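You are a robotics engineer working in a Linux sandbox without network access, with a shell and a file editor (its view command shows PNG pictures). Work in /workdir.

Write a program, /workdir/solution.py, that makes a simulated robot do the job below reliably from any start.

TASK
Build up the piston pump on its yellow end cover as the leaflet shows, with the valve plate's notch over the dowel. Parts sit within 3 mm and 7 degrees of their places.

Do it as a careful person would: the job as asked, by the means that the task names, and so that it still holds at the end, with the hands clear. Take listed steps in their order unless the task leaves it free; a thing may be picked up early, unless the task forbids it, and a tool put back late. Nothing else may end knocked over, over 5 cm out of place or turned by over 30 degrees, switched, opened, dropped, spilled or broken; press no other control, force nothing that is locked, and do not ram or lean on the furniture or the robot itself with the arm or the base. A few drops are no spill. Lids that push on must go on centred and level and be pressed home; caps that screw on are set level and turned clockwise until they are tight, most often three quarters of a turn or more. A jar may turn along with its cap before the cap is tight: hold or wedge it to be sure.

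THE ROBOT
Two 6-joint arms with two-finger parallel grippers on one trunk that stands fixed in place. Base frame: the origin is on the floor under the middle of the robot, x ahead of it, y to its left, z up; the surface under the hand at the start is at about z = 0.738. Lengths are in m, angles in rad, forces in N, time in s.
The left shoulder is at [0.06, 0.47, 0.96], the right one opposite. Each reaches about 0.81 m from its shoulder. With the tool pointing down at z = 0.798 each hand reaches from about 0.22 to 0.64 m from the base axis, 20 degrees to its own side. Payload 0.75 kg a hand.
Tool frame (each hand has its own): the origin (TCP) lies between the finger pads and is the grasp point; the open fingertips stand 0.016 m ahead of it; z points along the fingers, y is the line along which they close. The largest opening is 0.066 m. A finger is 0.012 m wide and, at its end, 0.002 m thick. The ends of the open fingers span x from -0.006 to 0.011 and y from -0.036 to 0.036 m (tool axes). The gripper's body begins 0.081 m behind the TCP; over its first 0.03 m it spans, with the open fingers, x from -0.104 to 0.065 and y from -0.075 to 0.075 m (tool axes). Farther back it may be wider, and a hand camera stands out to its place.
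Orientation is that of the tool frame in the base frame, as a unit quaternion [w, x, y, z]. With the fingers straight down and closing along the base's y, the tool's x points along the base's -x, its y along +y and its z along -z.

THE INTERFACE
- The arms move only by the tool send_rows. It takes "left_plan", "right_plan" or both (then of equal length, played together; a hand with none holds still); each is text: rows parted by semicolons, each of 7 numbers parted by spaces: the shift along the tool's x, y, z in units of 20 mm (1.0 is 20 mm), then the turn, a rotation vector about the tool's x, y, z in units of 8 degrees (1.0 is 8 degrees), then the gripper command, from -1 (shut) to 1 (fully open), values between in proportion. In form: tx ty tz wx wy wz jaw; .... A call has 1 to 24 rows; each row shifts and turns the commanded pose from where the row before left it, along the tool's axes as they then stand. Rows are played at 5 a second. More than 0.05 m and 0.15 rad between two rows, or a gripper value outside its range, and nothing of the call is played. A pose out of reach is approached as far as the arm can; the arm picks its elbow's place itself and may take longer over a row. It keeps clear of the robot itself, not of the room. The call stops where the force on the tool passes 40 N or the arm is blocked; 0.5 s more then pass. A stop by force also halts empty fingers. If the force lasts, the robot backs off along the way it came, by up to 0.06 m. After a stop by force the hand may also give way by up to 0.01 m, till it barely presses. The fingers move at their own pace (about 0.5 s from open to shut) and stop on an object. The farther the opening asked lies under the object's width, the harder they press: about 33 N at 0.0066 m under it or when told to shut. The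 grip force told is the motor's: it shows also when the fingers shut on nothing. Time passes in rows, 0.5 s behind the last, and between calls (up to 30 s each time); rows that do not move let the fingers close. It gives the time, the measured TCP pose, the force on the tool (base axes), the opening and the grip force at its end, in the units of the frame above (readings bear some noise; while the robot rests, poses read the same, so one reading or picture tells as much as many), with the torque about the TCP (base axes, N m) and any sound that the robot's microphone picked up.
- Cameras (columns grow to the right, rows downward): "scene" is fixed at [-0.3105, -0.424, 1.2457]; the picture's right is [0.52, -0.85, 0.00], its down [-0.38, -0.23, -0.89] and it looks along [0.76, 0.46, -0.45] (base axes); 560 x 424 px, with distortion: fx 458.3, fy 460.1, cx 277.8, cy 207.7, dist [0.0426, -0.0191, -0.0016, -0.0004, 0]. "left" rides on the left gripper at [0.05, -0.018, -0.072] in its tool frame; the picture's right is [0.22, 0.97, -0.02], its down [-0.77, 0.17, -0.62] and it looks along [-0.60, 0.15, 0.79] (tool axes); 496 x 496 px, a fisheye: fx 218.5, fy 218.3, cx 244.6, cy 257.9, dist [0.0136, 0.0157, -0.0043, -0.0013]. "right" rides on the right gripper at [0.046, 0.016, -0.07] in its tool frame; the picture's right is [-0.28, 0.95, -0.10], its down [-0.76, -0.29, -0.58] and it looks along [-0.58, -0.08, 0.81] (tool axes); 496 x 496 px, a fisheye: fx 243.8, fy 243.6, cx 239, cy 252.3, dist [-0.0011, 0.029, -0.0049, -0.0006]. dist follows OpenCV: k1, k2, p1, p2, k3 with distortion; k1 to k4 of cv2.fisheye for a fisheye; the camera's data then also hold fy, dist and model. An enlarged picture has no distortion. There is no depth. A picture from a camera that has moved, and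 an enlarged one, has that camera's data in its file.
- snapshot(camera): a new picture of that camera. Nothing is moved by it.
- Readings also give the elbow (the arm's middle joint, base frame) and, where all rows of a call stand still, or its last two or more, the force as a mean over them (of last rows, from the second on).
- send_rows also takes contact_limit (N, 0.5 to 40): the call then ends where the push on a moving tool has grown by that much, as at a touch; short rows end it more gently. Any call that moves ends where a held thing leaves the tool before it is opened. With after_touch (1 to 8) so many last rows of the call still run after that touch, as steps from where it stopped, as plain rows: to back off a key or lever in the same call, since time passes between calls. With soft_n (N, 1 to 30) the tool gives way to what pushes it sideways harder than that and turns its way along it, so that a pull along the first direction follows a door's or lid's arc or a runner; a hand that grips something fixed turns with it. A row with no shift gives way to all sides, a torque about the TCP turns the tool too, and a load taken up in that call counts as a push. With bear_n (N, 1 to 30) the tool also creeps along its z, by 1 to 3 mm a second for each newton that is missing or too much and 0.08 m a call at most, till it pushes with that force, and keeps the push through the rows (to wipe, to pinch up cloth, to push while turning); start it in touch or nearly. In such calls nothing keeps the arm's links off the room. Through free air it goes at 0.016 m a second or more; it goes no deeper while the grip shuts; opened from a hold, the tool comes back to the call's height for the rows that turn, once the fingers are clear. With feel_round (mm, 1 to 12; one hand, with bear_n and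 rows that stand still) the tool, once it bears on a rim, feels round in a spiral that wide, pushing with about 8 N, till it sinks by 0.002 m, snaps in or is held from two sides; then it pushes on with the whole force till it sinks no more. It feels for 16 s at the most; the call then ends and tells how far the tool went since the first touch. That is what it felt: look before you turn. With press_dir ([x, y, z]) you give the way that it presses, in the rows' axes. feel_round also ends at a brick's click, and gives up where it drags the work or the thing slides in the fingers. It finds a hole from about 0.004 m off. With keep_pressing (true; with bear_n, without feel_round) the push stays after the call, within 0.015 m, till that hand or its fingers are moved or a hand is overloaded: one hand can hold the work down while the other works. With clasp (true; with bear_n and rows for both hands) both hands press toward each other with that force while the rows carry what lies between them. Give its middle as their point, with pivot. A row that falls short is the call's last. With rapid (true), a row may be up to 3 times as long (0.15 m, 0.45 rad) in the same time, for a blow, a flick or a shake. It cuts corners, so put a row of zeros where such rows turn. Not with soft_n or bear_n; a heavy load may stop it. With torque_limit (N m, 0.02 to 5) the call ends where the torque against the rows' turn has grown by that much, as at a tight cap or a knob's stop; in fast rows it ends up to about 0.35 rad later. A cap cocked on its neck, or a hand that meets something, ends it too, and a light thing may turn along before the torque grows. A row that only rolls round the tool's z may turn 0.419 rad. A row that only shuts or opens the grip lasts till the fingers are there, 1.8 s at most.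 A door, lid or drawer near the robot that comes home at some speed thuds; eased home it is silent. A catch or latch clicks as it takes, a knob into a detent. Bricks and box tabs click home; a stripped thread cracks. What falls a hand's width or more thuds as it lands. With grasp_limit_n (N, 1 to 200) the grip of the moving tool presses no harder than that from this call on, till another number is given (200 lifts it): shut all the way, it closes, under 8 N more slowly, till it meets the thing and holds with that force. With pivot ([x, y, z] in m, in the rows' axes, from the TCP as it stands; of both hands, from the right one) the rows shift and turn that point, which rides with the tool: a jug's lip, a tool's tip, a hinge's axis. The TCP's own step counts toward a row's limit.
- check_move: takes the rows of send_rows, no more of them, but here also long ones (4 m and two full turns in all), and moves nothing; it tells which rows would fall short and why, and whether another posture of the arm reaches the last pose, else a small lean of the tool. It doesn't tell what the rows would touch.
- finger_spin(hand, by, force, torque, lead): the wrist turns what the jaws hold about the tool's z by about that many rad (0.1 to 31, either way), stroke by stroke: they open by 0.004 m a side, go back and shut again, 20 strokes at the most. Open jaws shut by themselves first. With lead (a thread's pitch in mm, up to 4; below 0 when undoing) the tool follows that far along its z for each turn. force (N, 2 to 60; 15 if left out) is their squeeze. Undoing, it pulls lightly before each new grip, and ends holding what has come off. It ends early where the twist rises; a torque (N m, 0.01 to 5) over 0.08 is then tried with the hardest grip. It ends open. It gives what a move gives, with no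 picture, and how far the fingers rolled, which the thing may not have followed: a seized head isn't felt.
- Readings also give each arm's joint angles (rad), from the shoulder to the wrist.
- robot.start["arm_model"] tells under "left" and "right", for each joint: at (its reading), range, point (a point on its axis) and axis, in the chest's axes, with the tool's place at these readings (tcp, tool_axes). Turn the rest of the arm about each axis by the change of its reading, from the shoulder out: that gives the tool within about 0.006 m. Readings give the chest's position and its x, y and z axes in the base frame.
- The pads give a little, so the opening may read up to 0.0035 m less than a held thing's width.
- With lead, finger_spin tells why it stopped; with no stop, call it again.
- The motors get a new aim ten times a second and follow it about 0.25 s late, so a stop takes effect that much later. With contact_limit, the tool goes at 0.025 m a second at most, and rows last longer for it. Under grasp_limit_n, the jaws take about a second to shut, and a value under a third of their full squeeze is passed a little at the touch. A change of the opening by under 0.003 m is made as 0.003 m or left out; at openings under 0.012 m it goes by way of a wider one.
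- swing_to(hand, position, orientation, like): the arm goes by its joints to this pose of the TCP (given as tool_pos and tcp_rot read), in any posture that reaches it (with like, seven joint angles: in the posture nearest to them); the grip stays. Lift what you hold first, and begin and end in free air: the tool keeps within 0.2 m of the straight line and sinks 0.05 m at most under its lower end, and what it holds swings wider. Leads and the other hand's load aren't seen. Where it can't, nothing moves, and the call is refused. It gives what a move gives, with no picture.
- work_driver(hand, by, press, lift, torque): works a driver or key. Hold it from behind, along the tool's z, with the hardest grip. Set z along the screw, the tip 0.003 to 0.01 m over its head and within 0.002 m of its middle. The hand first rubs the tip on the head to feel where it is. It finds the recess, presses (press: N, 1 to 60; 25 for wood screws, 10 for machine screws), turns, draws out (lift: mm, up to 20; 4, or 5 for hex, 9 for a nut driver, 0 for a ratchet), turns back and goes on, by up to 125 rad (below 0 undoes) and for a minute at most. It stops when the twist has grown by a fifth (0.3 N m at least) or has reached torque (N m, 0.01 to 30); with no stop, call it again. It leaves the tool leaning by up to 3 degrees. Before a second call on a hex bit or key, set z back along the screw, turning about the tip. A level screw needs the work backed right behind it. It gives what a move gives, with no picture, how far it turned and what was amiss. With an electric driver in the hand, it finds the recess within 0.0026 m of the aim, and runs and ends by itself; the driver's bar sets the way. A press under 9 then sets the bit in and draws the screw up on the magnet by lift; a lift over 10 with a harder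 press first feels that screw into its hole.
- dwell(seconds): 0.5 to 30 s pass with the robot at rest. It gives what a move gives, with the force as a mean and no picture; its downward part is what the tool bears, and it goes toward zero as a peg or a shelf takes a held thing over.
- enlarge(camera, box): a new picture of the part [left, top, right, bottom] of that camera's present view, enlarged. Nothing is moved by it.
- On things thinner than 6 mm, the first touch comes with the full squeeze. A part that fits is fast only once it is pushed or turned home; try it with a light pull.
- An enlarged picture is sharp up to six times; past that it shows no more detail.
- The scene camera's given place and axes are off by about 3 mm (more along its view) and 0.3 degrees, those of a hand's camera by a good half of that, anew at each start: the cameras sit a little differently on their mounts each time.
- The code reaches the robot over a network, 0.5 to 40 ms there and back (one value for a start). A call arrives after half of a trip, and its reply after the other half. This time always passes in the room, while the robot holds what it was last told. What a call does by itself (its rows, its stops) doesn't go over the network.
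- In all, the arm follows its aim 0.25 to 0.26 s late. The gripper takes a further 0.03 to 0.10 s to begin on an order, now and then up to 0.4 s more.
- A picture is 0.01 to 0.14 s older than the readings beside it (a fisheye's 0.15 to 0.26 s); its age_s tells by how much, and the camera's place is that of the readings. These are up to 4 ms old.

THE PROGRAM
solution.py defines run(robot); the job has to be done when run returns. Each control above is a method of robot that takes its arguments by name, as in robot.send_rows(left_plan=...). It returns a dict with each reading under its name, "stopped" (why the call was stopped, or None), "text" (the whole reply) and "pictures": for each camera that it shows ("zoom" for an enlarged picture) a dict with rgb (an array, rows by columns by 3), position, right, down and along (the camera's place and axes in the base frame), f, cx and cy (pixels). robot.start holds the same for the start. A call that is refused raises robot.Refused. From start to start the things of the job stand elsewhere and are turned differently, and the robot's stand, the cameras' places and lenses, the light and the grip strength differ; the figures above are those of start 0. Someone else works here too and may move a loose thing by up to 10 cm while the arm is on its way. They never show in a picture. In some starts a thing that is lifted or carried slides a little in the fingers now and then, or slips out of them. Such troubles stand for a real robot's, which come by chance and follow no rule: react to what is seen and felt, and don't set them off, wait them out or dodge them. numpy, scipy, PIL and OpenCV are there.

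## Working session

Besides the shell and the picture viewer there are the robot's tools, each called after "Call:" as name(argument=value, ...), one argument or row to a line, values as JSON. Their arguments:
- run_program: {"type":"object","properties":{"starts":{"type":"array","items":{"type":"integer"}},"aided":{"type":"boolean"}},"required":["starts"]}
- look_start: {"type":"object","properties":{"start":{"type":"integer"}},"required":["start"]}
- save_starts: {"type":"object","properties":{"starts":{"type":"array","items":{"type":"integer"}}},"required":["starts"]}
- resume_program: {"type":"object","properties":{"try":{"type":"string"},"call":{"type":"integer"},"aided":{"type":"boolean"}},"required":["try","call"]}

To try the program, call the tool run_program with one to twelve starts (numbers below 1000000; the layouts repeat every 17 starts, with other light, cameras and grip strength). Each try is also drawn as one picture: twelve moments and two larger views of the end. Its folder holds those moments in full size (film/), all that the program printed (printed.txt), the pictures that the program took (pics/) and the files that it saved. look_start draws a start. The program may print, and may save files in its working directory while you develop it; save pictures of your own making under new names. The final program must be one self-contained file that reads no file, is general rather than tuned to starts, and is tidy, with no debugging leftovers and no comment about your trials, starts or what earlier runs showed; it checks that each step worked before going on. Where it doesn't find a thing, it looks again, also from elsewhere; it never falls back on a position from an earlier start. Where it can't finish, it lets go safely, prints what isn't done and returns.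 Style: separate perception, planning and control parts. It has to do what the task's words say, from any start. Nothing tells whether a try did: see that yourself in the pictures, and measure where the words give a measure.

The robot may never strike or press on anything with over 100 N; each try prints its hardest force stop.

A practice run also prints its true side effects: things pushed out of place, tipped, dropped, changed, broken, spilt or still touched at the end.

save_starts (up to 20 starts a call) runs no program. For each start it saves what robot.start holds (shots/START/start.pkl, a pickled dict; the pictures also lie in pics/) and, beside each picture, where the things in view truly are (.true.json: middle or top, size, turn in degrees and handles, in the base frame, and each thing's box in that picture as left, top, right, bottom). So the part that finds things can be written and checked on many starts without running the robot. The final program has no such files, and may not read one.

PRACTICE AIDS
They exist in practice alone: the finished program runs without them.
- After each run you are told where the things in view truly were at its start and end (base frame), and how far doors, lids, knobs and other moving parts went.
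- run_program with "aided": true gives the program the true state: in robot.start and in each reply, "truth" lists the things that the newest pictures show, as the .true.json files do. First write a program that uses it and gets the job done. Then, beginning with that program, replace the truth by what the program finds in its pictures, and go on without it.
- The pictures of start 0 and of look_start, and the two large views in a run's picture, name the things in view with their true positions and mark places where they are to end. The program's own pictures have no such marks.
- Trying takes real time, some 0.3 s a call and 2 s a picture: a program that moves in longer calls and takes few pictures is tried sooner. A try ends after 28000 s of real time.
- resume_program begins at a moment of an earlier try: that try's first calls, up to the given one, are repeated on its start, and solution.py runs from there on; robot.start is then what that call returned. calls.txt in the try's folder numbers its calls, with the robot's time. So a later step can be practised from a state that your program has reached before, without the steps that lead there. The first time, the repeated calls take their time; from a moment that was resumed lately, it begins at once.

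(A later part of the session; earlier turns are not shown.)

```bash
cd /workdir; cat src/30_views.py
```

```text
# ------------------------------------------------------------------------------------------------
# Perception: pictures and edge fitting
# ------------------------------------------------------------------------------------------------

def sample(image, pixels):
    """Bilinear samples of an image at a 2-D array of pixel positions; zero outside."""
    return cv2.remap(image, pixels.astype(np.float32), None, cv2.INTER_LINEAR)


def camera_pose(picture):
    u, _, v = np.linalg.svd(np.array([picture["right"], picture["down"], picture["along"]]).T)
    return make_pose(u @ v, picture["position"])


class Lens:
    """Maps points in a camera's frame to pixels."""

    FIELD = 1.08    # the usable angle from the axis
    WIDEST = 1.7    # the same for an enlarged picture, as a tangent

    def __init__(self, picture):
        self.focal = np.array([picture["f"], picture.get("fy", picture["f"])])
        self.centre = np.array([picture["cx"], picture["cy"]]) - 0.5
        self.fisheye = picture["dist"] if picture.get("model") == "fisheye" else None
        self.size = picture["rgb"].shape[0]

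    def project(self, points):
        points = np.asarray(points)
        if self.fisheye is None:
            scale = 1 / np.maximum(points[..., 2], MM)
        else:
            radius = np.hypot(points[..., 0], points[..., 1]) + 1e-12
            angle = np.minimum(np.arctan2(radius, points[..., 2]), 1.6)
            scale = angle * np.polyval([*self.fisheye[::-1], 1], angle**2) / radius
        return points[..., :2] * scale[..., None] * self.focal + self.centre

    def box_round(self, points):
        """The box to enlarge, so that the undistorted picture shows the points and is still sharp."""
        flat = np.clip(points[:, :2] / np.maximum(points[:, 2:], MM), -self.WIDEST, self.WIDEST)
        half = max(np.ptp(flat, axis=0).max() / 2, self.size / 12 / self.focal[0])
        middle = np.clip((flat.min(0) + flat.max(0)) / 2, half - self.WIDEST, self.WIDEST - half)
        corners = [[*(middle + half * np.array(side)), 1] for side in itertools.product((-1, 1), repeat=2)]
        inner = np.sort(self.project(corners), axis=0)[1:3]
        return [int(round(value)) for value in np.clip(inner, 0, self.size - 1).ravel()]


@dataclass
class Stance:
    """How an arm stood when it took a picture."""

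    hand: str
    joints: np.ndarray
    load: float


class View:
    """A hand camera's picture, with a mask of the pixels where nothing is known to hide a plane."""

    def __init__(self, picture, stance, mount, opening, plane):
        self.rgb = np.asarray(picture["rgb"], np.uint8)
        self.lens = Lens(picture)
        self.stance = stance
        self.plane = plane
        self.clear = np.zeros(self.rgb.shape[:2], np.uint8)
        self.clear[3:-3, 3:-3] = 1
        if self.lens.fisheye is not None:
            rows, columns = np.indices(self.clear.shape)
            radius = np.hypot(columns - self.lens.centre[0], rows - self.lens.centre[1])
            self.clear[radius > Lens.FIELD * self.lens.focal[0]] = 0
        for side in (-1, 1):
            sections = [apply(inverse(mount), finger_section(back, opening, side))
                        for back in np.linspace(-0.001, 0.075, 13)]
            for near, far in zip(sections, sections[1:]):
                self.hide(np.vstack([near, far]), margin=0.008)

    def hide(self, points, margin=0.003):
        """Masks a convex body, given by points in the camera's frame, with a margin in rad."""
        heights = apply(inverse(self.plane), points)[:, 2:]
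        if heights.max() > 1.5 * MM:
            pixels = self.lens.project(points - np.minimum(heights, 0) * self.plane[:3, 2])
            hull = cv2.convexHull(np.clip(pixels, -2e4, 2e4).astype(np.int32))
            cv2.fillConvexPoly(self.clear, hull, 0)
            cv2.polylines(self.clear, [hull], True, 0, int(2 * margin * self.lens.focal[0]) + 1)

    def hide_cylinder(self, top, radius, height):
        self.hide(apply(top, cylinder_points(radius, height)))

    def shows(self, points):
        return sample(self.clear, self.lens.project(points)[None])[0] > 0

    def flatten(self, plane, half, step):
        """The picture and its mask, drawn onto a square of the plane (a pose in the camera's frame)."""
        count = int(round(half / step))
        ticks = np.arange(-count, count + 1) * step
        points = (plane[:3, 3] + ticks[None, :, None] * plane[:3, 0]
                  + ticks[:, None, None] * plane[:3, 1])
        pixels = self.lens.project(points)
        image = self.rgb.astype(np.float32)
        shrink = step * self.lens.focal[0] / norm(plane[:3, 3])
        if shrink > 1.3:
            image = cv2.GaussianBlur(image, (0, 0), 0.4 * shrink)
        return sample(image, pixels), sample(self.clear, pixels)


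def gradients(image, blur):
    smooth = cv2.GaussianBlur(image.astype(np.float32), (0, 0), blur)
    return cv2.Scharr(smooth, -1, 1, 0) / 32, cv2.Scharr(smooth, -1, 0, 1) / 32


def edge_field(image, clear):
    """Each pixel's edge direction as a doubled angle, of length one where the edge is distinct."""
    gx, gy = gradients(image, 0.6)
    add = np.ones((1, 3), np.float32)
    xx, yy, xy = (cv2.transform(product, add) for product in (gx * gx, gy * gy, gx * gy))
    weight = clear / (xx + yy + 40)
    return cv2.merge([(xx - yy) * weight, 2 * xy * weight])


def edge_template(kind, yaw, eye, step):
    """The edge field that a part would leave on the plane of its top, seen from the eye."""
    turned = kind.edges_from(eye @ rot_z(yaw))[:, :3] @ rot_z(yaw).T
    flat = eye[:2] + (turned[:, :2] - eye[:2]) * (eye[2] / (eye[2] - turned[:, 2:]))
    angle = 2 * (np.arctan2(kind.edges[:, 4], kind.edges[:, 3]) + yaw) + np.pi
    reach = int(kind.radius / step) + 3
    cells = np.clip(np.round(flat / step).astype(int) + reach, 0, 2 * reach)
    template = np.zeros((2 * reach + 1, 2 * reach + 1, 2), np.float32)
    np.add.at(template, (cells[:, 1], cells[:, 0]), np.column_stack([np.cos(angle), np.sin(angle)]))
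    return cv2.GaussianBlur(template, (0, 0), 0.6) / len(angle)


def match_scores(field, kind, yaws, eye, step):
    """For each cell of an edge field, how well the part fits there and at which of the yaws."""
    templates = [edge_template(kind, yaw, eye, step) for yaw in yaws]
    reach = len(templates[0]) // 2
    padded = cv2.copyMakeBorder(field, reach, reach, reach, reach, cv2.BORDER_CONSTANT)
    scores = np.array([cv2.matchTemplate(padded, t, cv2.TM_CCORR) for t in templates])
    return scores.max(0), np.asarray(yaws)[scores.argmax(0)]


def peaks(scores, count, spacing):
    """The best cells (row, column) of a score map, no two nearer than the spacing."""
    scores = scores.copy()
    for _ in range(count):
        row, column = np.unravel_index(scores.argmax(), scores.shape)
        yield row, column
        cv2.circle(scores, (int(column), int(row)), int(spacing), -1, -1)


def all_yaws(kind, spacing):
    if not kind.symmetry:
        return [0.0]
    period = TURN / kind.symmetry
    return wrap(np.linspace(0, period, int(np.ceil(period / spacing)), endpoint=False), period)


def search(view, kind, guess, reach, yaws):
    """The likeliest pose of a part in the plane of the guess, within that reach of it."""
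    step = kind.radius / 28
    field = edge_field(*view.flatten(guess, kind.radius + reach, step))
    scores, best_yaw = match_scores(field, kind, yaws, inverse(guess)[:3, 3], step)
    offsets = (np.dstack(np.indices(scores.shape)[::-1]) - len(scores) // 2) * step
    scores[norm(offsets, axis=2) > reach] = -1
    cell = np.unravel_index(scores.argmax(), scores.shape)
    return guess @ upright([*offsets[cell], 0], best_yaw[cell])


def candidates(view, kind, plane, half, count):
    """Scores and poses of the places in a square of a plane that look most like a part's top."""
    step = max(kind.radius / 24, norm(plane[:3, 3]) / 300)
    image, clear = view.flatten(plane, half + kind.radius, step)
    scores, yaws = match_scores(edge_field(image, clear), kind, all_yaws(kind, (20 if kind is VALVE else 7) * DEG),
                                inverse(plane)[:3, 3], step)
    face = cylinder_points((kind.radius + kind.hole) / 2, 0, 1)[:, :2] / step
    for row, column in peaks(scores, count, kind.radius / step):
        own, around = np.median(sample(image, np.array([face, 3 * face]) + [column, row]), axis=1)
        hollow = not kind.hole and own.sum() < 0.4 * around.sum()
        offset = (np.array([column, row]) - len(scores) // 2) * step
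        if kind.tint * (own[0] - own[2]) >= 0 and not hollow and norm(offset) < half:
            yield scores[row, column], plane @ upright([*offset, 0], yaws[row, column])


@dataclass
class Fit:
    """A part's pose in a camera's frame.

    The edges' misfit after a small motion in the part's own axes is weights @ motion + misfit.
    """

    pose: np.ndarray
    weights: np.ndarray
    misfit: np.ndarray
    quality: float
    stance: Stance

    def residual(self, pose):
        return self.weights @ to_motion(inverse(self.pose) @ pose) + self.misfit

    def blend(self, guess, spread):
        """The pose that agrees best with the edges and with a guess of that spread."""
        rows = np.vstack([self.weights, np.diag(1 / np.asarray(spread))])
        wanted = np.concatenate([-self.residual(guess), np.zeros(6)])
        return guess @ to_pose(np.linalg.lstsq(rows, wanted, rcond=None)[0])


def spread_of(level, height, tilt, yaw):
    return np.array([level, level, height, tilt, tilt, yaw])


def project_edges(lens, edges, pose):
    """Pixels and normals of edge samples, and their shift along these per motion of the part."""
    points, tangents = apply(pose, edges[:, :3]), edges[:, 3:6] @ pose[:3, :3].T
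    flat = points[:, :2] / points[:, 2:]
    along = (tangents[:, :2] - flat * tangents[:, 2:]) * lens.focal
    normals = along[:, ::-1] * [1, -1] / norm(along, axis=1, keepdims=True)
    scaled = normals * lens.focal
    slope = (np.column_stack([scaled, -(scaled * flat).sum(1)]) / points[:, 2:]) @ pose[:3, :3]
    return lens.project(points), normals, np.hstack([slope, np.cross(edges[:, :3], slope)])


def find_edges(slopes, pixels, normals, polarity, reach):
    """For each sample, the distance to the best edge along its normal, and whether there is one."""
    steps = np.arange(-np.ceil(reach.max()) - 1, np.ceil(reach.max()) + 1.1, 0.5)
    probes = pixels[:, None] + steps[None, :, None] * normals[:, None]
    gx, gy = (sample(slope, probes) for slope in slopes)
    across = gx * normals[:, None, :1] + gy * normals[:, None, 1:]
    strength = norm(across, axis=2)
    usable = ((strength**2 > 0.8 * (gx**2 + gy**2).sum(2)) & (strength > 1.8)
              & (across.sum(2) * polarity[:, None] >= 0) & (abs(steps) <= reach))
    crest = (strength >= np.roll(strength, 1, 1)) & (strength > np.roll(strength, -1, 1))
    score = usable * crest * np.sqrt(strength) * np.exp(-0.7 * (steps / reach)**2)
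    best, rows = np.clip(score.argmax(1), 2, len(steps) - 3), np.arange(len(pixels))
    before, at, after = (strength[rows, best + i] for i in (-2, 0, 2))
    fine = np.clip(0.5 * (before - after) / np.minimum(before - 2 * at + after, -1e-3), -0.7, 0.7)
    return steps[best] + fine, score.max(1) > 0


def fit_edges(view, kind, guess, spread):
    """Refines a part's pose in an enlarged picture; None if too little of it shows."""
    slopes = gradients(view.rgb, 0.8)
    pixel = norm(guess[:3, 3]) / view.lens.focal[0]
    tolerance = max(1.0, 0.16 * MM / pixel)
    widest = max((0.3 * MM + kind.radius / 18) / pixel, 2 * tolerance)
    pose = guess
    for reach in np.geomspace(widest, 2 * tolerance, 7):
        edges = kind.edges_from(inverse(pose)[:3, 3])
        shown = view.shows(apply(pose, edges[:, :3]))
        if shown.mean() < 0.25:
            return None
        edges = edges[shown]
        pixels, normals, jacobian = project_edges(view.lens, edges, pose)
        bevel = np.cross(edges[:, 3:6], UP) * edges[:, 8:] - abs(edges[:, 8:]) * UP
        half = (jacobian[:, :3] * bevel).sum(1) / 2
        across, found = find_edges(slopes, pixels + half[:, None] * normals, normals, edges[:, 6],
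                                   reach + abs(half[:, None]))
        motion, drift = np.zeros(6), to_motion(inverse(guess) @ pose)
        for _ in range(4):
            offset = across - abs(half) * np.sign(across - jacobian @ motion)
            weight = found / (1 + (4 * (offset - jacobian @ motion) / reach)**2) / tolerance**2
            information = (jacobian.T * weight) @ jacobian
            motion = np.linalg.solve(information + np.diag(spread**-2.0),
                                     jacobian.T @ (weight * offset) - drift / spread**2)
        pose = pose @ to_pose(motion)
    rest = offset - jacobian @ motion
    good = found & (abs(rest) < tolerance + kind.radius / 250 / pixel)
    shares = [good[kind.groups[shown] == group].mean() for group in range(len(kind.curves))
              if (kind.groups[shown] == group).sum() >= 6]
    values, axes = np.linalg.eigh(information + 1e-6 * np.eye(6))
    weights = (axes * np.sqrt(values)).T
    misfit = -np.linalg.solve(weights.T, jacobian.T @ (weight * rest))
    # An edge seen a little too wide or narrow all round reads as a change of distance.
    blur = weights[:, :3] @ inverse(pose)[:3, 3] * (0.03 * MM + 0.15 * pixel) / kind.radius
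    soften = np.linalg.inv(np.linalg.cholesky(np.eye(6) + np.outer(blur, blur)))
    quality = (good.mean() + min(shares, default=0)) / 2 * min(1.0, 0.6 + shown.mean())
    return Fit(pose, soften @ weights, soften @ misfit, quality, view.stance)


def locate(view, kind, guess, reach, yaws, lifts=(0.0,), tilt=0.5 * DEG):
    """The best fit of a part near a guess, tried at each of the lifts along the line of sight, or None."""
    spread, eye = spread_of(3 * MM, 5 * MM, tilt, 0.1), inverse(guess)[:3, 3]
    fits = [fit_edges(view, kind, search(view, kind, guess @ upright(lift * eye / eye[2]), reach, yaws), spread)
            for lift in lifts]
    return max(filter(None, fits), key=lambda fit: fit.quality, default=None)


def dowel_scores(view, cover):
    """How sharply something stands out at each of the four places where the dowel may be."""
    scores = np.full(4, np.nan)
    for quarter in range(4):
        plane = cover @ upright(rot_z(quarter * TURN / 4) @ DOWEL)
        image, clear = view.flatten(plane, 5 * MM, 0.4 * MM)
        if clear.all():
            grey = np.log(image.mean(2) + 30)
            detail = cv2.GaussianBlur(grey, (0, 0), 0.8) - cv2.GaussianBlur(grey, (0, 0), 2.0)
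            scores[quarter] = abs(detail[6:-6, 6:-6]).mean()
    return scores
```

```bash
cd /workdir; cat src/35_calibration.py src/38_chart.py src/40_bench.py
```

```text
# ------------------------------------------------------------------------------------------------
# Perception: where the hands truly are
# ------------------------------------------------------------------------------------------------

@dataclass(eq=False)
class Landmark:
    """An upright part for as long as it stands in one place."""

    state: np.ndarray   # x, y, z, yaw
    level: float = None   # height of its top over the table, where that is known

    @property
    def pose(self):
        return upright(self.state[:3], self.state[3])


class Calibration:
    """Adjusts the arms' errors, the table's height and the landmarks to all sightings at once."""

    OFFSET, YIELD, MOUNT, BASE = (slice(6 * i, 6 * i + 6) for i in range(4))
    ARM_SPREAD = np.concatenate([np.array([1.2, 0.7, 0.7, 2.5, 2.5, 2.5]) * DEG,
                                 np.array([0.01, 0.1, 0.15, 0.6, 0.6, 0.6]) * DEG,
                                 [0.9 * MM] * 3, [0.2 * DEG] * 3, [3 * MM] * 3, [0.3 * DEG] * 3])
    CAMERA_NOISE = np.array([0.5 * MM] * 3 + [0.14 * DEG] * 3)
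    USUAL_TABLE = 0.738
    ARMS = {"left": slice(0, 24), "right": slice(24, 48)}
    TABLE = 48

    def __init__(self, mounts):
        self.nominal_mounts = mounts
        self.errors = {hand: np.zeros(24) for hand in SIDE}
        self.table = self.USUAL_TABLE
        self.landmarks = []
        self.sightings = []

    def base(self, hand):
        shoulder = upright(CHAINS[hand].shoulder)
        return shoulder @ to_pose(self.errors[hand][self.BASE]) @ inverse(shoulder)

    def mount(self, hand):
        return self.nominal_mounts[hand] @ to_pose(self.errors[hand][self.MOUNT])

    def _joint_errors(self, hand, joints, load):
        errors = self.errors[hand]
        return errors[self.OFFSET] + errors[self.YIELD] * CHAINS[hand].weight_torques(joints, load)

    def tool(self, stance):
        """The tool's true pose."""
        joints = stance.joints + self._joint_errors(stance.hand, stance.joints, stance.load)
        return self.base(stance.hand) @ CHAINS[stance.hand].forward(joints)

    def camera(self, stance):
        return self.tool(stance) @ self.mount(stance.hand)

    def joints(self, hand, tool, load=0.0):
        """The joint readings at which the tool truly has that pose."""
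        joints = CHAINS[hand].solve(inverse(self.base(hand)) @ tool)
        return joints - self._joint_errors(hand, joints, load)

    def add(self, fit, landmark):
        if landmark not in self.landmarks:
            self.landmarks.append(landmark)
        noise = fit.weights @ adjoint(inverse(fit.pose)) * self.CAMERA_NOISE
        soften = np.linalg.inv(np.linalg.cholesky(np.eye(6) + noise @ noise.T))
        self.sightings.append((fit, soften, landmark))
        for _ in range(8):
            if self._improve() < 1e-3:
                break

    def _camera_jacobian(self, stance, camera):
        chain = CHAINS[stance.hand]
        screws = chain.screws(stance.joints + self.errors[stance.hand][self.OFFSET])
        return np.hstack([screws, screws * chain.weight_torques(stance.joints, stance.load),
                          adjoint(camera), adjoint(upright(chain.shoulder))])

    def _improve(self):
        """One robust Gauss-Newton step; returns its size."""
        places = {mark: self.TABLE + 1 + 4 * i + np.arange(4) for i, mark in enumerate(self.landmarks)}
        spread = np.concatenate([self.ARM_SPREAD, self.ARM_SPREAD, [0.012],
                                 *[[0.05, 0.05, 0.02, 0.1]] * len(places)])
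        normal = np.diag(spread**-2.0)
        gradient = normal @ np.concatenate([self.errors["left"], self.errors["right"],
                                            [self.table - self.USUAL_TABLE], np.zeros(4 * len(places))])

        def include(columns, jacobian, residual):
            weight = 1 / (1 + residual @ residual / 12)
            normal[np.ix_(columns, columns)] += weight * jacobian.T @ jacobian
            gradient[columns] += weight * jacobian.T @ residual

        for mark, columns in places.items():
            if mark.level is not None:
                gap = mark.state[2:3] - self.table - mark.level
                include([self.TABLE, columns[2]], np.array([[-1, 1]]) / (0.4 * MM), gap / (0.4 * MM))
        cameras = {}
        for fit, soften, mark in self.sightings:
            key = fit.stance.joints.tobytes()
            if key not in cameras:
                camera = self.camera(fit.stance)
                cameras[key] = inverse(camera), self._camera_jacobian(fit.stance, camera)
            to_camera, camera_jacobian = cameras[key]
            pose = mark.pose
            own = np.zeros((6, 4))
            own[:3, :3], own[5, 3] = pose[:3, :3].T, 1
            jacobian = np.hstack([-adjoint(inverse(pose)) @ camera_jacobian, own])
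            include(np.r_[self.ARMS[fit.stance.hand], places[mark]], soften @ fit.weights @ jacobian,
                    soften @ fit.residual(to_camera @ pose))
        step = -np.linalg.solve(normal, gradient)
        for hand, columns in self.ARMS.items():
            self.errors[hand] += step[columns]
        self.table += step[self.TABLE]
        for mark, columns in places.items():
            mark.state += step[columns]
        return abs(step[:self.TABLE]).max()


# ------------------------------------------------------------------------------------------------
# Perception: the bare table and the fixtures on it
# ------------------------------------------------------------------------------------------------

class Chart:
    """A map of where the table's own colour has been seen."""

    STEP, HALF, MIDDLE = 4 * MM, 0.68, np.array([0.55, 0.0])

    def __init__(self):
        count = int(round(self.HALF / self.STEP))
        self.places = (np.dstack(np.indices((2 * count + 1,) * 2)[::-1]) - count) * self.STEP + self.MIDDLE
        self.unlikeness = np.full(self.places.shape[:2], np.nan)

    def add(self, view, camera, table):
        image, clear = view.flatten(inverse(camera) @ upright([*self.MIDDLE, table]), self.HALF, self.STEP)
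        red, green, blue = np.log(image + 10).transpose(2, 0, 1)
        colours = np.dstack([red - green, blue - green, 0.1 * (red + green + blue)])
        distance = norm(self.places - camera[:2, 3], axis=2)
        below = colours[(clear > 0) & (distance < 0.25)]
        table_colour = np.median(below[below[:, 0] <= np.percentile(below[:, 0], 40)], axis=0)
        seen = (clear > 0) & (distance < 1.9 * (camera[2, 3] - table))
        self.unlikeness = np.fmin(self.unlikeness, np.where(seen, norm(colours - table_colour, axis=2), np.nan))

    @property
    def cover(self):
        """1 where something hides the table or it ends, -1 where it is bare, 0 where it was not seen."""
        return np.nan_to_num(np.clip((self.unlikeness - 0.13) / 0.06, -1, 1)).astype(np.float32)

    def rectangle(self, size, taken):
        """The footprint of that size which stands out best, apart from the solids already taken."""
        cover = self.cover
        for solid in taken:
            points = np.insert(self.places.reshape(-1, 2), 2, solid.pose[2, 3], axis=1)
            cover[solid.distances(points).reshape(cover.shape) < 0.012] = -0.5
        half, border = np.array(size[:2]) / 2, 0.024
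        reach = int((norm(half) + border) / self.STEP)
        cells = (np.dstack(np.indices((2 * reach + 1,) * 2)[::-1]) - reach) * self.STEP
        cover = np.pad(cover, reach)
        options = []
        for yaw in np.arange(-90, 90, 2.5) * DEG:
            outside = (abs(cells @ rot_z(yaw)[:2, :2]) - half).max(axis=2)
            template = (-np.sign(outside) * (abs(outside) < border)).astype(np.float32)
            _, score, _, (column, row) = cv2.minMaxLoc(cv2.matchTemplate(cover, template, cv2.TM_CCORR))
            options.append((score, upright([*self.places[row, column], 0], yaw)))
        return max(options, key=lambda option: option[0])[1]

    def fixtures(self, table, cover):
        """The parts board, the rack and the leaflet, which leans away from the end cover."""
        solids = []
        for size in (BOARD_SIZE, RACK_SIZE):
            pose = shifted(self.rectangle(size, [cover, *solids]), (table + size[2]) * UP)
            solids.append(Solid(pose, size[2], half=(size[0] / 2, size[1] / 2)))
        stand = shifted(self.rectangle(LEAFLET_STAND, [cover, *solids]), table * UP)
        if apply(inverse(stand), cover.pose[:3, 3])[0] > 0:
            stand = stand @ upright((0, 0, 0), np.pi)
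        sheet = (stand @ make_pose(rot_y(-LEAFLET_SLOPE), (-LEAFLET_STAND[0] / 2, 0, 0))
                 @ upright((LEAFLET_HEIGHT / 2, 0, 0)))
        return [*solids, Solid(sheet, 0.12, 4 * MM, (LEAFLET_HEIGHT / 2, LEAFLET_STAND[1] / 2))]

    def open_places(self, room):
        """Places on a coarse grid with at least that much bare table all round."""
        distance = cv2.distanceTransform((self.cover < 0).astype(np.uint8), cv2.DIST_L2, 5) * self.STEP
        return self.places[::5, ::5][distance[::5, ::5] > room]


# ------------------------------------------------------------------------------------------------
# Perception: what stands on the bench
# ------------------------------------------------------------------------------------------------

GOOD_FIT, SURE_FIT = 0.5, 0.6
LIKELY_MATCH = 0.42


@dataclass(eq=False)
class Thing:
    kind: Kind
    pose: np.ndarray
    mark: Landmark = None
    fitted: bool = False

    @property
    def top(self):
        return self.pose[:3, 3]

    @property
    def solid(self):
        if self.kind is COVER:
            return Solid(self.pose, COVER.height, half=(0.064, 0.056))
        return Solid(self.pose, self.kind.height, self.kind.radius)


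class Bench:
    """The robot's knowledge of the parts, kept up to date by looking at them."""

    def __init__(self, calibration):
        self.calibration = calibration
        self.chart = Chart()
        self.things = []
        self.fixtures = []
        self.standing_hand = []

    def all(self, kind, fitted=None):
        return [t for t in self.things if t.kind is kind and fitted in (None, t.fitted)]

    def lacks(self, kind):
        return len(self.all(kind)) < ORDER.count(kind)

    def solids(self, without=None):
        table = Solid(upright(self.calibration.table * UP), 0.2, 2.0)
        return [table, *self.fixtures, *self.standing_hand, *(t.solid for t in self.things if t is not without)]

    def view(self, arm, kind, pose, reach):
        """An enlarged view of a part near a pose, with the held part and taller neighbours masked."""
        view = arm.zoom(pose, kind.radius + reach, kind.relief)
        if view:
            to_camera = inverse(self.calibration.camera(view.stance))
            for thing in self.things:
                top = arm.tool @ arm.hold if thing is arm.held else thing.pose
                above = top[2, 3] - pose[2, 3]
                if above > 3 * MM and thing.kind is not COVER and level_distance(top, pose) < 0.15:
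                    view.hide_cylinder(to_camera @ top, thing.kind.radius, min(thing.kind.height, above))
        return view

    def measure(self, arm, kind, pose, reach, yaws=None, lifts=(0.0,), tilt=0.5 * DEG):
        """A good fit of a part near that pose, or None."""
        view = self.view(arm, kind, pose, reach)
        if view is None:
            return None
        guess = inverse(self.calibration.camera(view.stance)) @ pose
        fit = locate(view, kind, guess, reach, all_yaws(kind, 4 * DEG) if yaws is None else yaws, lifts, tilt)
        return fit if fit and fit.quality > GOOD_FIT else None

    def pose_of(self, fit, guess=None, spread=None):
        """A fit's pose in the base frame, blended with a guess if one is given."""
        camera = self.calibration.camera(fit.stance)
        return camera @ (fit.pose if guess is None else fit.blend(inverse(camera) @ guess, spread))

    def level_of(self, kind, pose):
        """The height over the table of a part's top, if it stands on the likeliest support at its place."""
        feet, table = [0.0], self.calibration.table
        for solid in (*self.fixtures[:2], *(cover.solid for cover in self.all(COVER))):
            top = solid.pose[2, 3] - table
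            outside = (abs(apply(inverse(solid.pose), pose[:3, 3])[:2]) - solid.half).max()
            if outside < 0.01:
                feet = [top, max(top + kind.berth, 0)] if outside < -0.01 else [top, *feet]
        return min(feet, key=lambda foot: abs(table + foot + kind.height - pose[2, 3])) + kind.height

    def record(self, thing, fit, level=None, stays=1.2 * MM):
        """Takes in a fit of an upright thing; farther off than `stays`, it has been moved."""
        level = level or thing.mark.level
        seen = self.pose_of(fit)
        spread = spread_of(0.05, 0.3 * MM, 0.15 * DEG, 0.2)
        guess = upright([*seen[:2, 3], self.calibration.table + level], yaw_of(seen))
        seen = self.pose_of(fit, guess, spread) if stays < 0.01 else seen
        if (thing.mark is None or level_distance(seen, thing.mark.pose) > stays
                or abs(wrap(yaw_of(seen) - thing.mark.state[3])) * thing.kind.radius > stays):
            thing.mark = Landmark(np.append(seen[:3, 3], yaw_of(seen)), level)
        self.calibration.add(fit, thing.mark)
        thing.pose = self.pose_of(fit, thing.mark.pose, spread)

    def observe(self, arm, thing, reach=8 * MM):
        """Looks at an upright thing again; tells whether it is there."""
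        fit = self.measure(arm, thing.kind, thing.pose, reach)
        if fit:
            self.record(thing, fit, stays=(1.2 if thing.fitted else 4) * MM)
        return fit is not None

    def observe_rotor(self, arm):
        """Looks at the fitted retainer together with the pistons in it; tells whether it is there."""
        retainer, count = self.all(RETAINER)[0], len(self.all(PISTON, fitted=True))
        guess = shifted(retainer.pose, (PISTON.seated - RETAINER.seated) * UP)
        fit = self.measure(arm, ROTORS[count], guess, 6 * MM, np.arange(-24, 25, 3) * DEG)
        if fit:
            seen = self.pose_of(fit, guess, spread_of(0.05, 0.3 * MM, 0.15 * DEG, 0.5))
            self.set_rotor(upright([*seen[:2, 3], retainer.top[2]], yaw_of(seen)))
        return fit is not None

    def set_rotor(self, pose):
        """Gives the fitted retainer a new pose; the pistons in it go along."""
        retainer = self.all(RETAINER)[0]
        motion = pose @ inverse(retainer.pose)
        for thing in (retainer, *self.all(PISTON, fitted=True)):
            thing.pose, thing.mark = motion @ thing.pose, None

    def find_over(self, arm, kind, seat, highest):
        """The pose of a part on its seat or up to that far straight over it, or None."""
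        for height in np.arange(0, highest + 4 * MM, 7 * MM):
            guess = shifted(seat, height * UP)
            fit = self.measure(arm, kind, guess, 4 * MM, lifts=(0, 3.5 * MM))
            if fit:
                return self.pose_of(fit, upright(guess[:3, 3], yaw_of(self.pose_of(fit))),
                                    spread_of(0.8 * MM, 0.02, 0.5 * DEG, 0.5))
        return None

    def observe_held(self, arm):
        """Measures how the held part sits in the fingers; tells whether it was seen."""
        kind, mount = arm.held.kind, self.calibration.mount(arm.hand)
        view = arm.zoom(arm.tool @ arm.hold, kind.radius + 7 * MM, kind.relief)
        yaws = np.arange(-20, 21, 4) * DEG if kind.symmetry else [0.0]
        fit = locate(view, kind, inverse(mount) @ arm.hold, 7 * MM, yaws, (0, -4 * MM),
                     (0.3 if kind.height > 4 * kind.radius else 4) * DEG)
        if fit is None or fit.quality < GOOD_FIT:
            return False
        arm.hold = mount @ fit.pose
        return True

    def survey(self, arm):
        """A plain picture, which also goes into the chart."""
        view = arm.snapshot()
        self.chart.add(view, self.calibration.camera(view.stance), self.calibration.table)
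        return view

    def scan(self, arm, kinds):
        """Adds the upright parts of those kinds that stand under the hand's camera and are not yet known."""
        view = self.survey(arm)
        camera, table = self.calibration.camera(view.stance), self.calibration.table
        for kind in kinds:
            for thing in self.things:
                view.hide_cylinder(inverse(camera) @ thing.pose, thing.kind.radius + MM, thing.kind.height)
            planes = [inverse(camera) @ upright([*camera[:2, 3], table + foot + kind.height])
                      for foot in (3 * MM, 22 * MM)]
            found = [c for plane in planes for c in candidates(view, kind, plane, 0.7 * (camera[2, 3] - table), 20)]
            tried, misses = [], 0
            for score, pose in sorted(found, key=lambda candidate: -candidate[0]):
                if score < LIKELY_MATCH or misses == 3 or not self.lacks(kind):
                    break
                place, ray = camera @ pose, pose[:3, 3] / norm(pose[:3, 3])
                sight = np.linspace(place[:3, 3] + 0.015 * UP, camera[:3, 3], 30)
                if (all(norm(np.cross(pose[:3, 3], other)) > kind.radius for other in tried)
                        and view.shows(apply(pose, cylinder_points(kind.radius, 0, 1))).mean() > 0.8
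                        and all(solid.distances(sight).min() > 0 for solid in self.solids())):
                    tried.append(ray)
                    misses += not self.identify(arm, kind, place)

    def identify(self, arm, kind, place):
        """Looks closely whether a part of that kind stands near a pose, and adds it if so."""
        fit = self.measure(arm, kind, place, 5 * MM, lifts=np.array([-12, -4, 4, 10]) * MM)
        if fit and fit.quality > SURE_FIT:
            seen = self.pose_of(fit)
            level = self.level_of(kind, seen)
            doubt = (0.008 + 0.3 * MM / kind.radius) * norm(fit.pose[:3, 3])
            if abs(seen[2, 3] - self.calibration.table - level) < doubt:
                self.things.append(Thing(kind, seen))
                self.record(self.things[-1], fit, level)
                return True
        return False
```

```bash
cd /workdir; cat src/50_planning.py src/55_pump.py
```

```text
# ------------------------------------------------------------------------------------------------
# Planning
# ------------------------------------------------------------------------------------------------

def box_points(x, y, z, spacing=15):
    """Points on the faces of a box whose limits are given in mm."""
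    limits = np.array([x, y, z])
    ticks = [np.linspace(low, high, int((high - low) / spacing) + 2) for low, high in limits]
    points = np.array(list(itertools.product(*ticks)))
    return points[((points == limits[:, 0]) | (points == limits[:, 1])).any(1)] * MM


GRIPPER_BOXES = [((-30, 30), (-75, 75), (-100, -70)), ((-113, -57), (-23, 23), (-125, -95)),
                 ((40, 68), (-35, 35), (-92, -68))]
GRIPPER_BODY = np.vstack([box_points(*box) for box in GRIPPER_BOXES])
ROBOT_BODY = [Solid(upright((0, 0, 0.838)), 0.3, half=(0.176, 0.7)),
              *(Solid(upright((*chain.shoulder[:2], top)), top - 0.8, radius)
                for chain in CHAINS.values() for top, radius in ((0.877, 0.141), (1.1, 0.11)))]


def hand_points(opening):
    """Points on the surface of the hand, in the tool frame."""
    backs = np.array([0, 2, 4, 7, 10, 14, 18, 24, 30, 38, 46, 56, 66, 76]) * MM
    sections = np.array([finger_section(back, opening, side) for back in backs for side in (-1, 1)])
    between = [share * sections + (1 - share) * sections[:, [1, 0, 3, 2]] for share in (1, 2 / 3)]
    return np.vstack([np.reshape(between, (-1, 3)), GRIPPER_BODY])


def hand_solids(tool):
    """A hand that stands wide open, as an obstacle for the other."""
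    wrist = ((-35, 35), (-40, 40), (-240, -100))
    fingers = [(x, sorted(side * np.array(y)), z) for side in (-1, 1)
               for x, y, z in (((-6, 13), (29, 36), (-5, 16)), ((-30, 24), (29, 56), (-70, -5)))]
    solids = []
    for box in np.array([*GRIPPER_BOXES, wrist, *fingers]) * MM:
        size = box[:, 1] - box[:, 0]
        solids.append(Solid(tool @ upright([*box[:2].mean(1), box[2, 1]]), size[2], half=tuple(size[:2] / 2)))
    return solids


def clearance(tool, points, solids):
    """The room left round points of the tool frame; less of it counts far from the fingertips."""
    placed = apply(tool, points)
    doubt = 0.03 * norm(points - FINGER_END * UP, axis=1)
    return min((solid.distances(placed) - doubt).min() for solid in solids)


def near(solids, position, distance=0.2):
    return [solid for solid in solids if solid.distances(position[None])[0] < distance]


def shortfall(margin, comfortable):
    """A cost that grows as a margin shrinks, and is endless once the margin is used up."""
    margin = np.asarray(margin) / comfortable
    return np.inf if margin.min() < 0 else float((np.maximum(1 - margin, 0)**2).sum())


def grip_pose(top, depth, heading, lean):
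    """The tool pose whose fingers end on an upright part's axis, that deep under its top."""
    rotation = tool_rotation(heading, lean)
    corners = finger_section(0.0, 0.0, 1)[:2] @ rotation.T
    share = np.clip(0.5 - 0.7 * lean, 0.1, 0.9)
    pad = (1 - share) * corners[0] + share * corners[1]
    return make_pose(rotation, top - [pad[0], pad[1], corners[:, 2].min() + depth])


@dataclass
class Station:
    """A place where the fingers close or open on a part, and what they need there."""

    top: np.ndarray       # the middle of the part's top
    depth: float
    opening: float
    rise: float           # the hand comes and goes straight over this height
    solids: list


@dataclass
class Plan:
    hand: str
    lean: float
    pick_heading: float
    place_heading: float
    cost: float


class Planner:
    """Chooses grips and paths."""

    LOWER = np.array([-2.6, -1.7, 0.5, -2.6, 0.25, -2.97])
    UPPER = np.array([2.6, 1.18, 2.95, 2.6, 2.12, 2.97])
    COMFORT = np.array([[0.2, 0.1, 0.8, 0.5, 0.25, 0.12], [0.2, 0.1, 0.3, 0.5, 0.25, 0.12]])
    SPINS = np.arange(5, 360, 10) * DEG
    LEANS = np.array([0, 10, 20, 27, 33, 39, 44, 49]) * DEG
    LONGEST_SPAN = 0.597
    OPEN_HAND = hand_points(FULL_OPENING)

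    def __init__(self, calibration):
        self.calibration = calibration

    def strain(self, hand, tool):
        """A cost for nearing the joints' limits or the robot's own body."""
        joints = self.calibration.joints(hand, tool)
        cost = shortfall([joints - self.LOWER, self.UPPER - joints], self.COMFORT)
        if np.isfinite(cost) and tool[0, 3] < 0.4:
            points = apply(CHAINS[hand].forward(joints), self.OPEN_HAND)
            cost += shortfall(min(part.distances(points).min() for part in ROBOT_BODY) - 8 * MM, 0.015)
        return cost

    def station_cost(self, hand, station, heading, lean):
        tool = grip_pose(station.top, station.depth, heading, lean)
        cost = self.strain(hand, shifted(tool, station.rise * UP))
        if np.isfinite(cost):
            cost += self.strain(hand, tool)
        if np.isfinite(cost):
            room = clearance(tool, hand_points(station.opening), station.solids)
            cost += 3 * shortfall(room + 1.5 * MM, 9 * MM)
        return cost

    def plans(self, pick, place, hands=tuple(SIDE), turn=0.0, symmetry=0, liked_lean=30 * DEG):
        """Ways to take a part from one station to another, best first.

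        With a symmetry, the part has to turn by that angle or by one that comes to the same.
        """
        found = []
        for hand, lean in itertools.product(hands, self.LEANS):
            chain = CHAINS[hand]
            ends = [(self.station_cost(hand, place, chain.bearing(place.top) + spin, lean), spin)
                    for spin in self.SPINS]
            starts = {}
            for end_cost, end_spin in ends:
                if not np.isfinite(end_cost):
                    continue
                heading = chain.bearing(place.top) + end_spin
                spins = self.SPINS if not symmetry else (
                    heading - turn - chain.bearing(pick.top) + np.arange(symmetry) * TURN / symmetry) % TURN
                for spin in spins:
                    start = chain.bearing(pick.top) + spin
                    if spin not in starts:
                        starts[spin] = self.station_cost(hand, pick, start, lean)
                    cost = (starts[spin] + end_cost + 0.15 * abs(spin - end_spin)
                            + 0.1 * abs(wrap(end_spin)) + 5 * (lean - liked_lean)**2)
                    if np.isfinite(cost):
                        found.append(Plan(hand, lean, start, heading, cost))
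        for plan in sorted(found, key=lambda plan: plan.cost)[:60]:
            start = grip_pose(pick.top + pick.rise * UP, pick.depth, plan.pick_heading, plan.lean)
            end = grip_pose(place.top + place.rise * UP, place.depth, plan.place_heading, plan.lean)
            if all(np.isfinite(self.strain(plan.hand, tool)) for tool in self.sweep(plan.hand, start, end)):
                yield plan

    def steadying_grip(self, hand, station, stroke):
        """The heading and lean of a low grip that can turn a part clockwise by a stroke, ending there."""
        bearing = CHAINS[hand].bearing(station.top)

        def cost(grip):
            heading, lean = grip
            return (sum(self.station_cost(hand, station, heading + back, lean) for back in (0, stroke / 2, stroke))
                    + 2 * (heading - bearing) - 3 * lean)

        best = min(itertools.product(bearing - np.arange(30, 56, 5) * DEG, np.arange(52, 70, 4) * DEG), key=cost)
        return best if np.isfinite(cost(best)) else None

    def viewpoint(self, hand, eye, solids, spin=0.35, lean=35 * DEG):
        """A tool pose that puts the camera at the eye, as near that spin and lean as may be."""
        offset = self.calibration.mount(hand)[:3, 3]
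        bearing, points = CHAINS[hand].bearing(eye), hand_points(FULL_OPENING)
        options = itertools.product(np.arange(0, 0.2, 0.02), [spin % TURN, *self.SPINS], [lean, *self.LEANS])
        for back, turn, slant in sorted(options, key=lambda o: 12 * o[0] + abs(o[1] - spin % TURN)
                                        + 2.5 * abs(o[2] - lean)):
            rotation = tool_rotation(bearing + turn, slant)
            tool = make_pose(rotation, eye - back * direction(bearing) - rotation @ offset)
            if self.strain(hand, tool) < 0.6 and clearance(tool, points, solids) > 0.02:
                return tool
        return None

    def within_reach(self, hand, tool):
        """The pose, drawn toward the shoulder as far as the arm's length calls for."""
        bearing, distance, height = CHAINS[hand].wrist(tool)
        excess = distance - np.sqrt(self.LONGEST_SPAN**2 - height**2)
        return shifted(tool, -max(excess, 0) * direction(bearing))

    @staticmethod
    def sweep(hand, start, end):
        """Poses that swing the wrist round the shoulder and keep what the hand holds upright."""
        chain = CHAINS[hand]
        ends, slants = [], []
        for tool in (start, end):
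            wrist = chain.wrist(tool)
            roll = chain.side * chain.solve(tool)[5]
            spin = np.pi - roll + wrap(heading_of(tool) - wrist[0] - np.pi + roll)
            ends.append(np.append(wrist, spin))
            slants.append(make_pose(rot_z(-heading_of(tool)) @ tool[:3, :3]))
        change, slant = ends[1] - ends[0], to_motion(inverse(slants[0]) @ slants[1])
        length = norm(change * [0.6, 1, 1, 0.25]) + 0.25 * norm(slant)
        poses = []
        for share in np.linspace(0, 1, int(length / 0.02) + 2):
            bearing, distance, height, spin = ends[0] + share * change
            rotation = rot_z(bearing + spin) @ (slants[0] @ to_pose(share * slant))[:3, :3]
            wrist = chain.shoulder + distance * direction(bearing) + height * UP
            poses.append(make_pose(rotation, wrist + chain.HAND * rotation[:, 2]))
        return poses

    def route(self, hand, start, end, points, solids):
        """Legs from start to end: up, across as low as is safe, and down."""
        best_room, legs = -np.inf, None
        if level_distance(start, end) > 0.06:
            solids = [*solids, *ROBOT_BODY, Solid(upright((self.calibration.table + 0.05) * UP), 0.2, 2.0)]
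        for cruise in min(start[2, 3], end[2, 3]) + np.arange(0, 0.3, 0.015):
            first, last = (self.within_reach(hand, shifted(tool, (cruise - tool[2, 3]) * UP))
                           if cruise > tool[2, 3] + 3 * MM else tool for tool in (start, end))
            across = self.sweep(hand, first, last)
            wanted = min(0.018, 0.005 + 0.002 * len(across))
            room = np.inf
            for tool in across:
                room = min(room, clearance(tool, points, solids))
                if room <= best_room:
                    break
            if room > best_room:
                best_room = room
                legs = [leg for leg in (straight(start, first), across, straight(last, end)) if leg]
            if room > wanted:
                break
        return legs


def straight(start, end):
    """Poses on the straight way between two poses; none if they are the same."""
    motion = to_motion(inverse(start) @ end)
    if norm(motion) < 1e-9:
        return []
    count = int(max(norm(motion[:3]) / 0.01, norm(motion[3:]) / 0.08)) + 2
    return [start @ to_pose(share * motion) for share in np.linspace(0, 1, count)]


class Pump:
    """Where the parts belong, given those that are fitted so far."""

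    def __init__(self, bench):
        self.bench = bench

    def part(self, kind):
        return self.bench.all(kind, fitted=True)[0]

    def next_kind(self):
        count = sum(thing.fitted for thing in self.bench.things if thing.kind is not COVER)
        return ORDER[count] if count < len(ORDER) else None

    def guides(self, kind):
        """The fitted parts that a part has to be lined up with."""
        kinds = {VALVE: [], SHAFT: [], RETAINER: [SHAFT, BARREL], PISTON: []}.get(kind, [SHAFT])
        return [self.part(other) for other in (COVER, *kinds)]

    def seat(self, kind):
        """The pose in which the next part of that kind belongs."""
        cover = self.part(COVER)
        position = cover.top if kind in (VALVE, SHAFT) else self.part(SHAFT).top
        if kind is PISTON:
            position = apply(self.part(RETAINER).pose, BORES[len(self.bench.all(PISTON, fitted=True))])
        yaw = yaw_of(self.part(BARREL).pose if kind is RETAINER else cover.pose)
        return upright([*position[:2], cover.top[2] + kind.seated], yaw)

    @staticmethod
    def leeway(kind):
        """How well a part has to be lined up before it is lowered."""
        return {VALVE: 1.0, PISTON: 1.6}.get(kind, 1.3) * MM

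    @staticmethod
    def entry(kind):
        """How far over its seat a part is when it first meets what guides it."""
        guide = {VALVE: 6 * MM, SHAFT: 3.5 * MM, PISTON: RETAINER.seated}.get(kind, SHAFT.seated)
        return guide + kind.height - kind.seated

    @staticmethod
    def hover(kind):
        """How far over its seat a part has to be to move freely over the pump."""
        tallest = VALVE.seated if kind in (VALVE, SHAFT) else SHAFT.seated
        return tallest + 0.014 + kind.height - kind.seated

    @staticmethod
    def release(kind):
        """How far over its seat a part is let go; the fingers have no room between the pistons' heads."""
        return 12 * MM if kind is PISTON else 0.0

    def station(self, kind):
        top = self.seat(kind)[:3, 3] + self.release(kind) * UP
        return Station(top, kind.grip_depth, min(2 * kind.radius + 8 * MM, FULL_OPENING),
                       self.hover(kind) - self.release(kind), near(self.bench.solids(), top))
```

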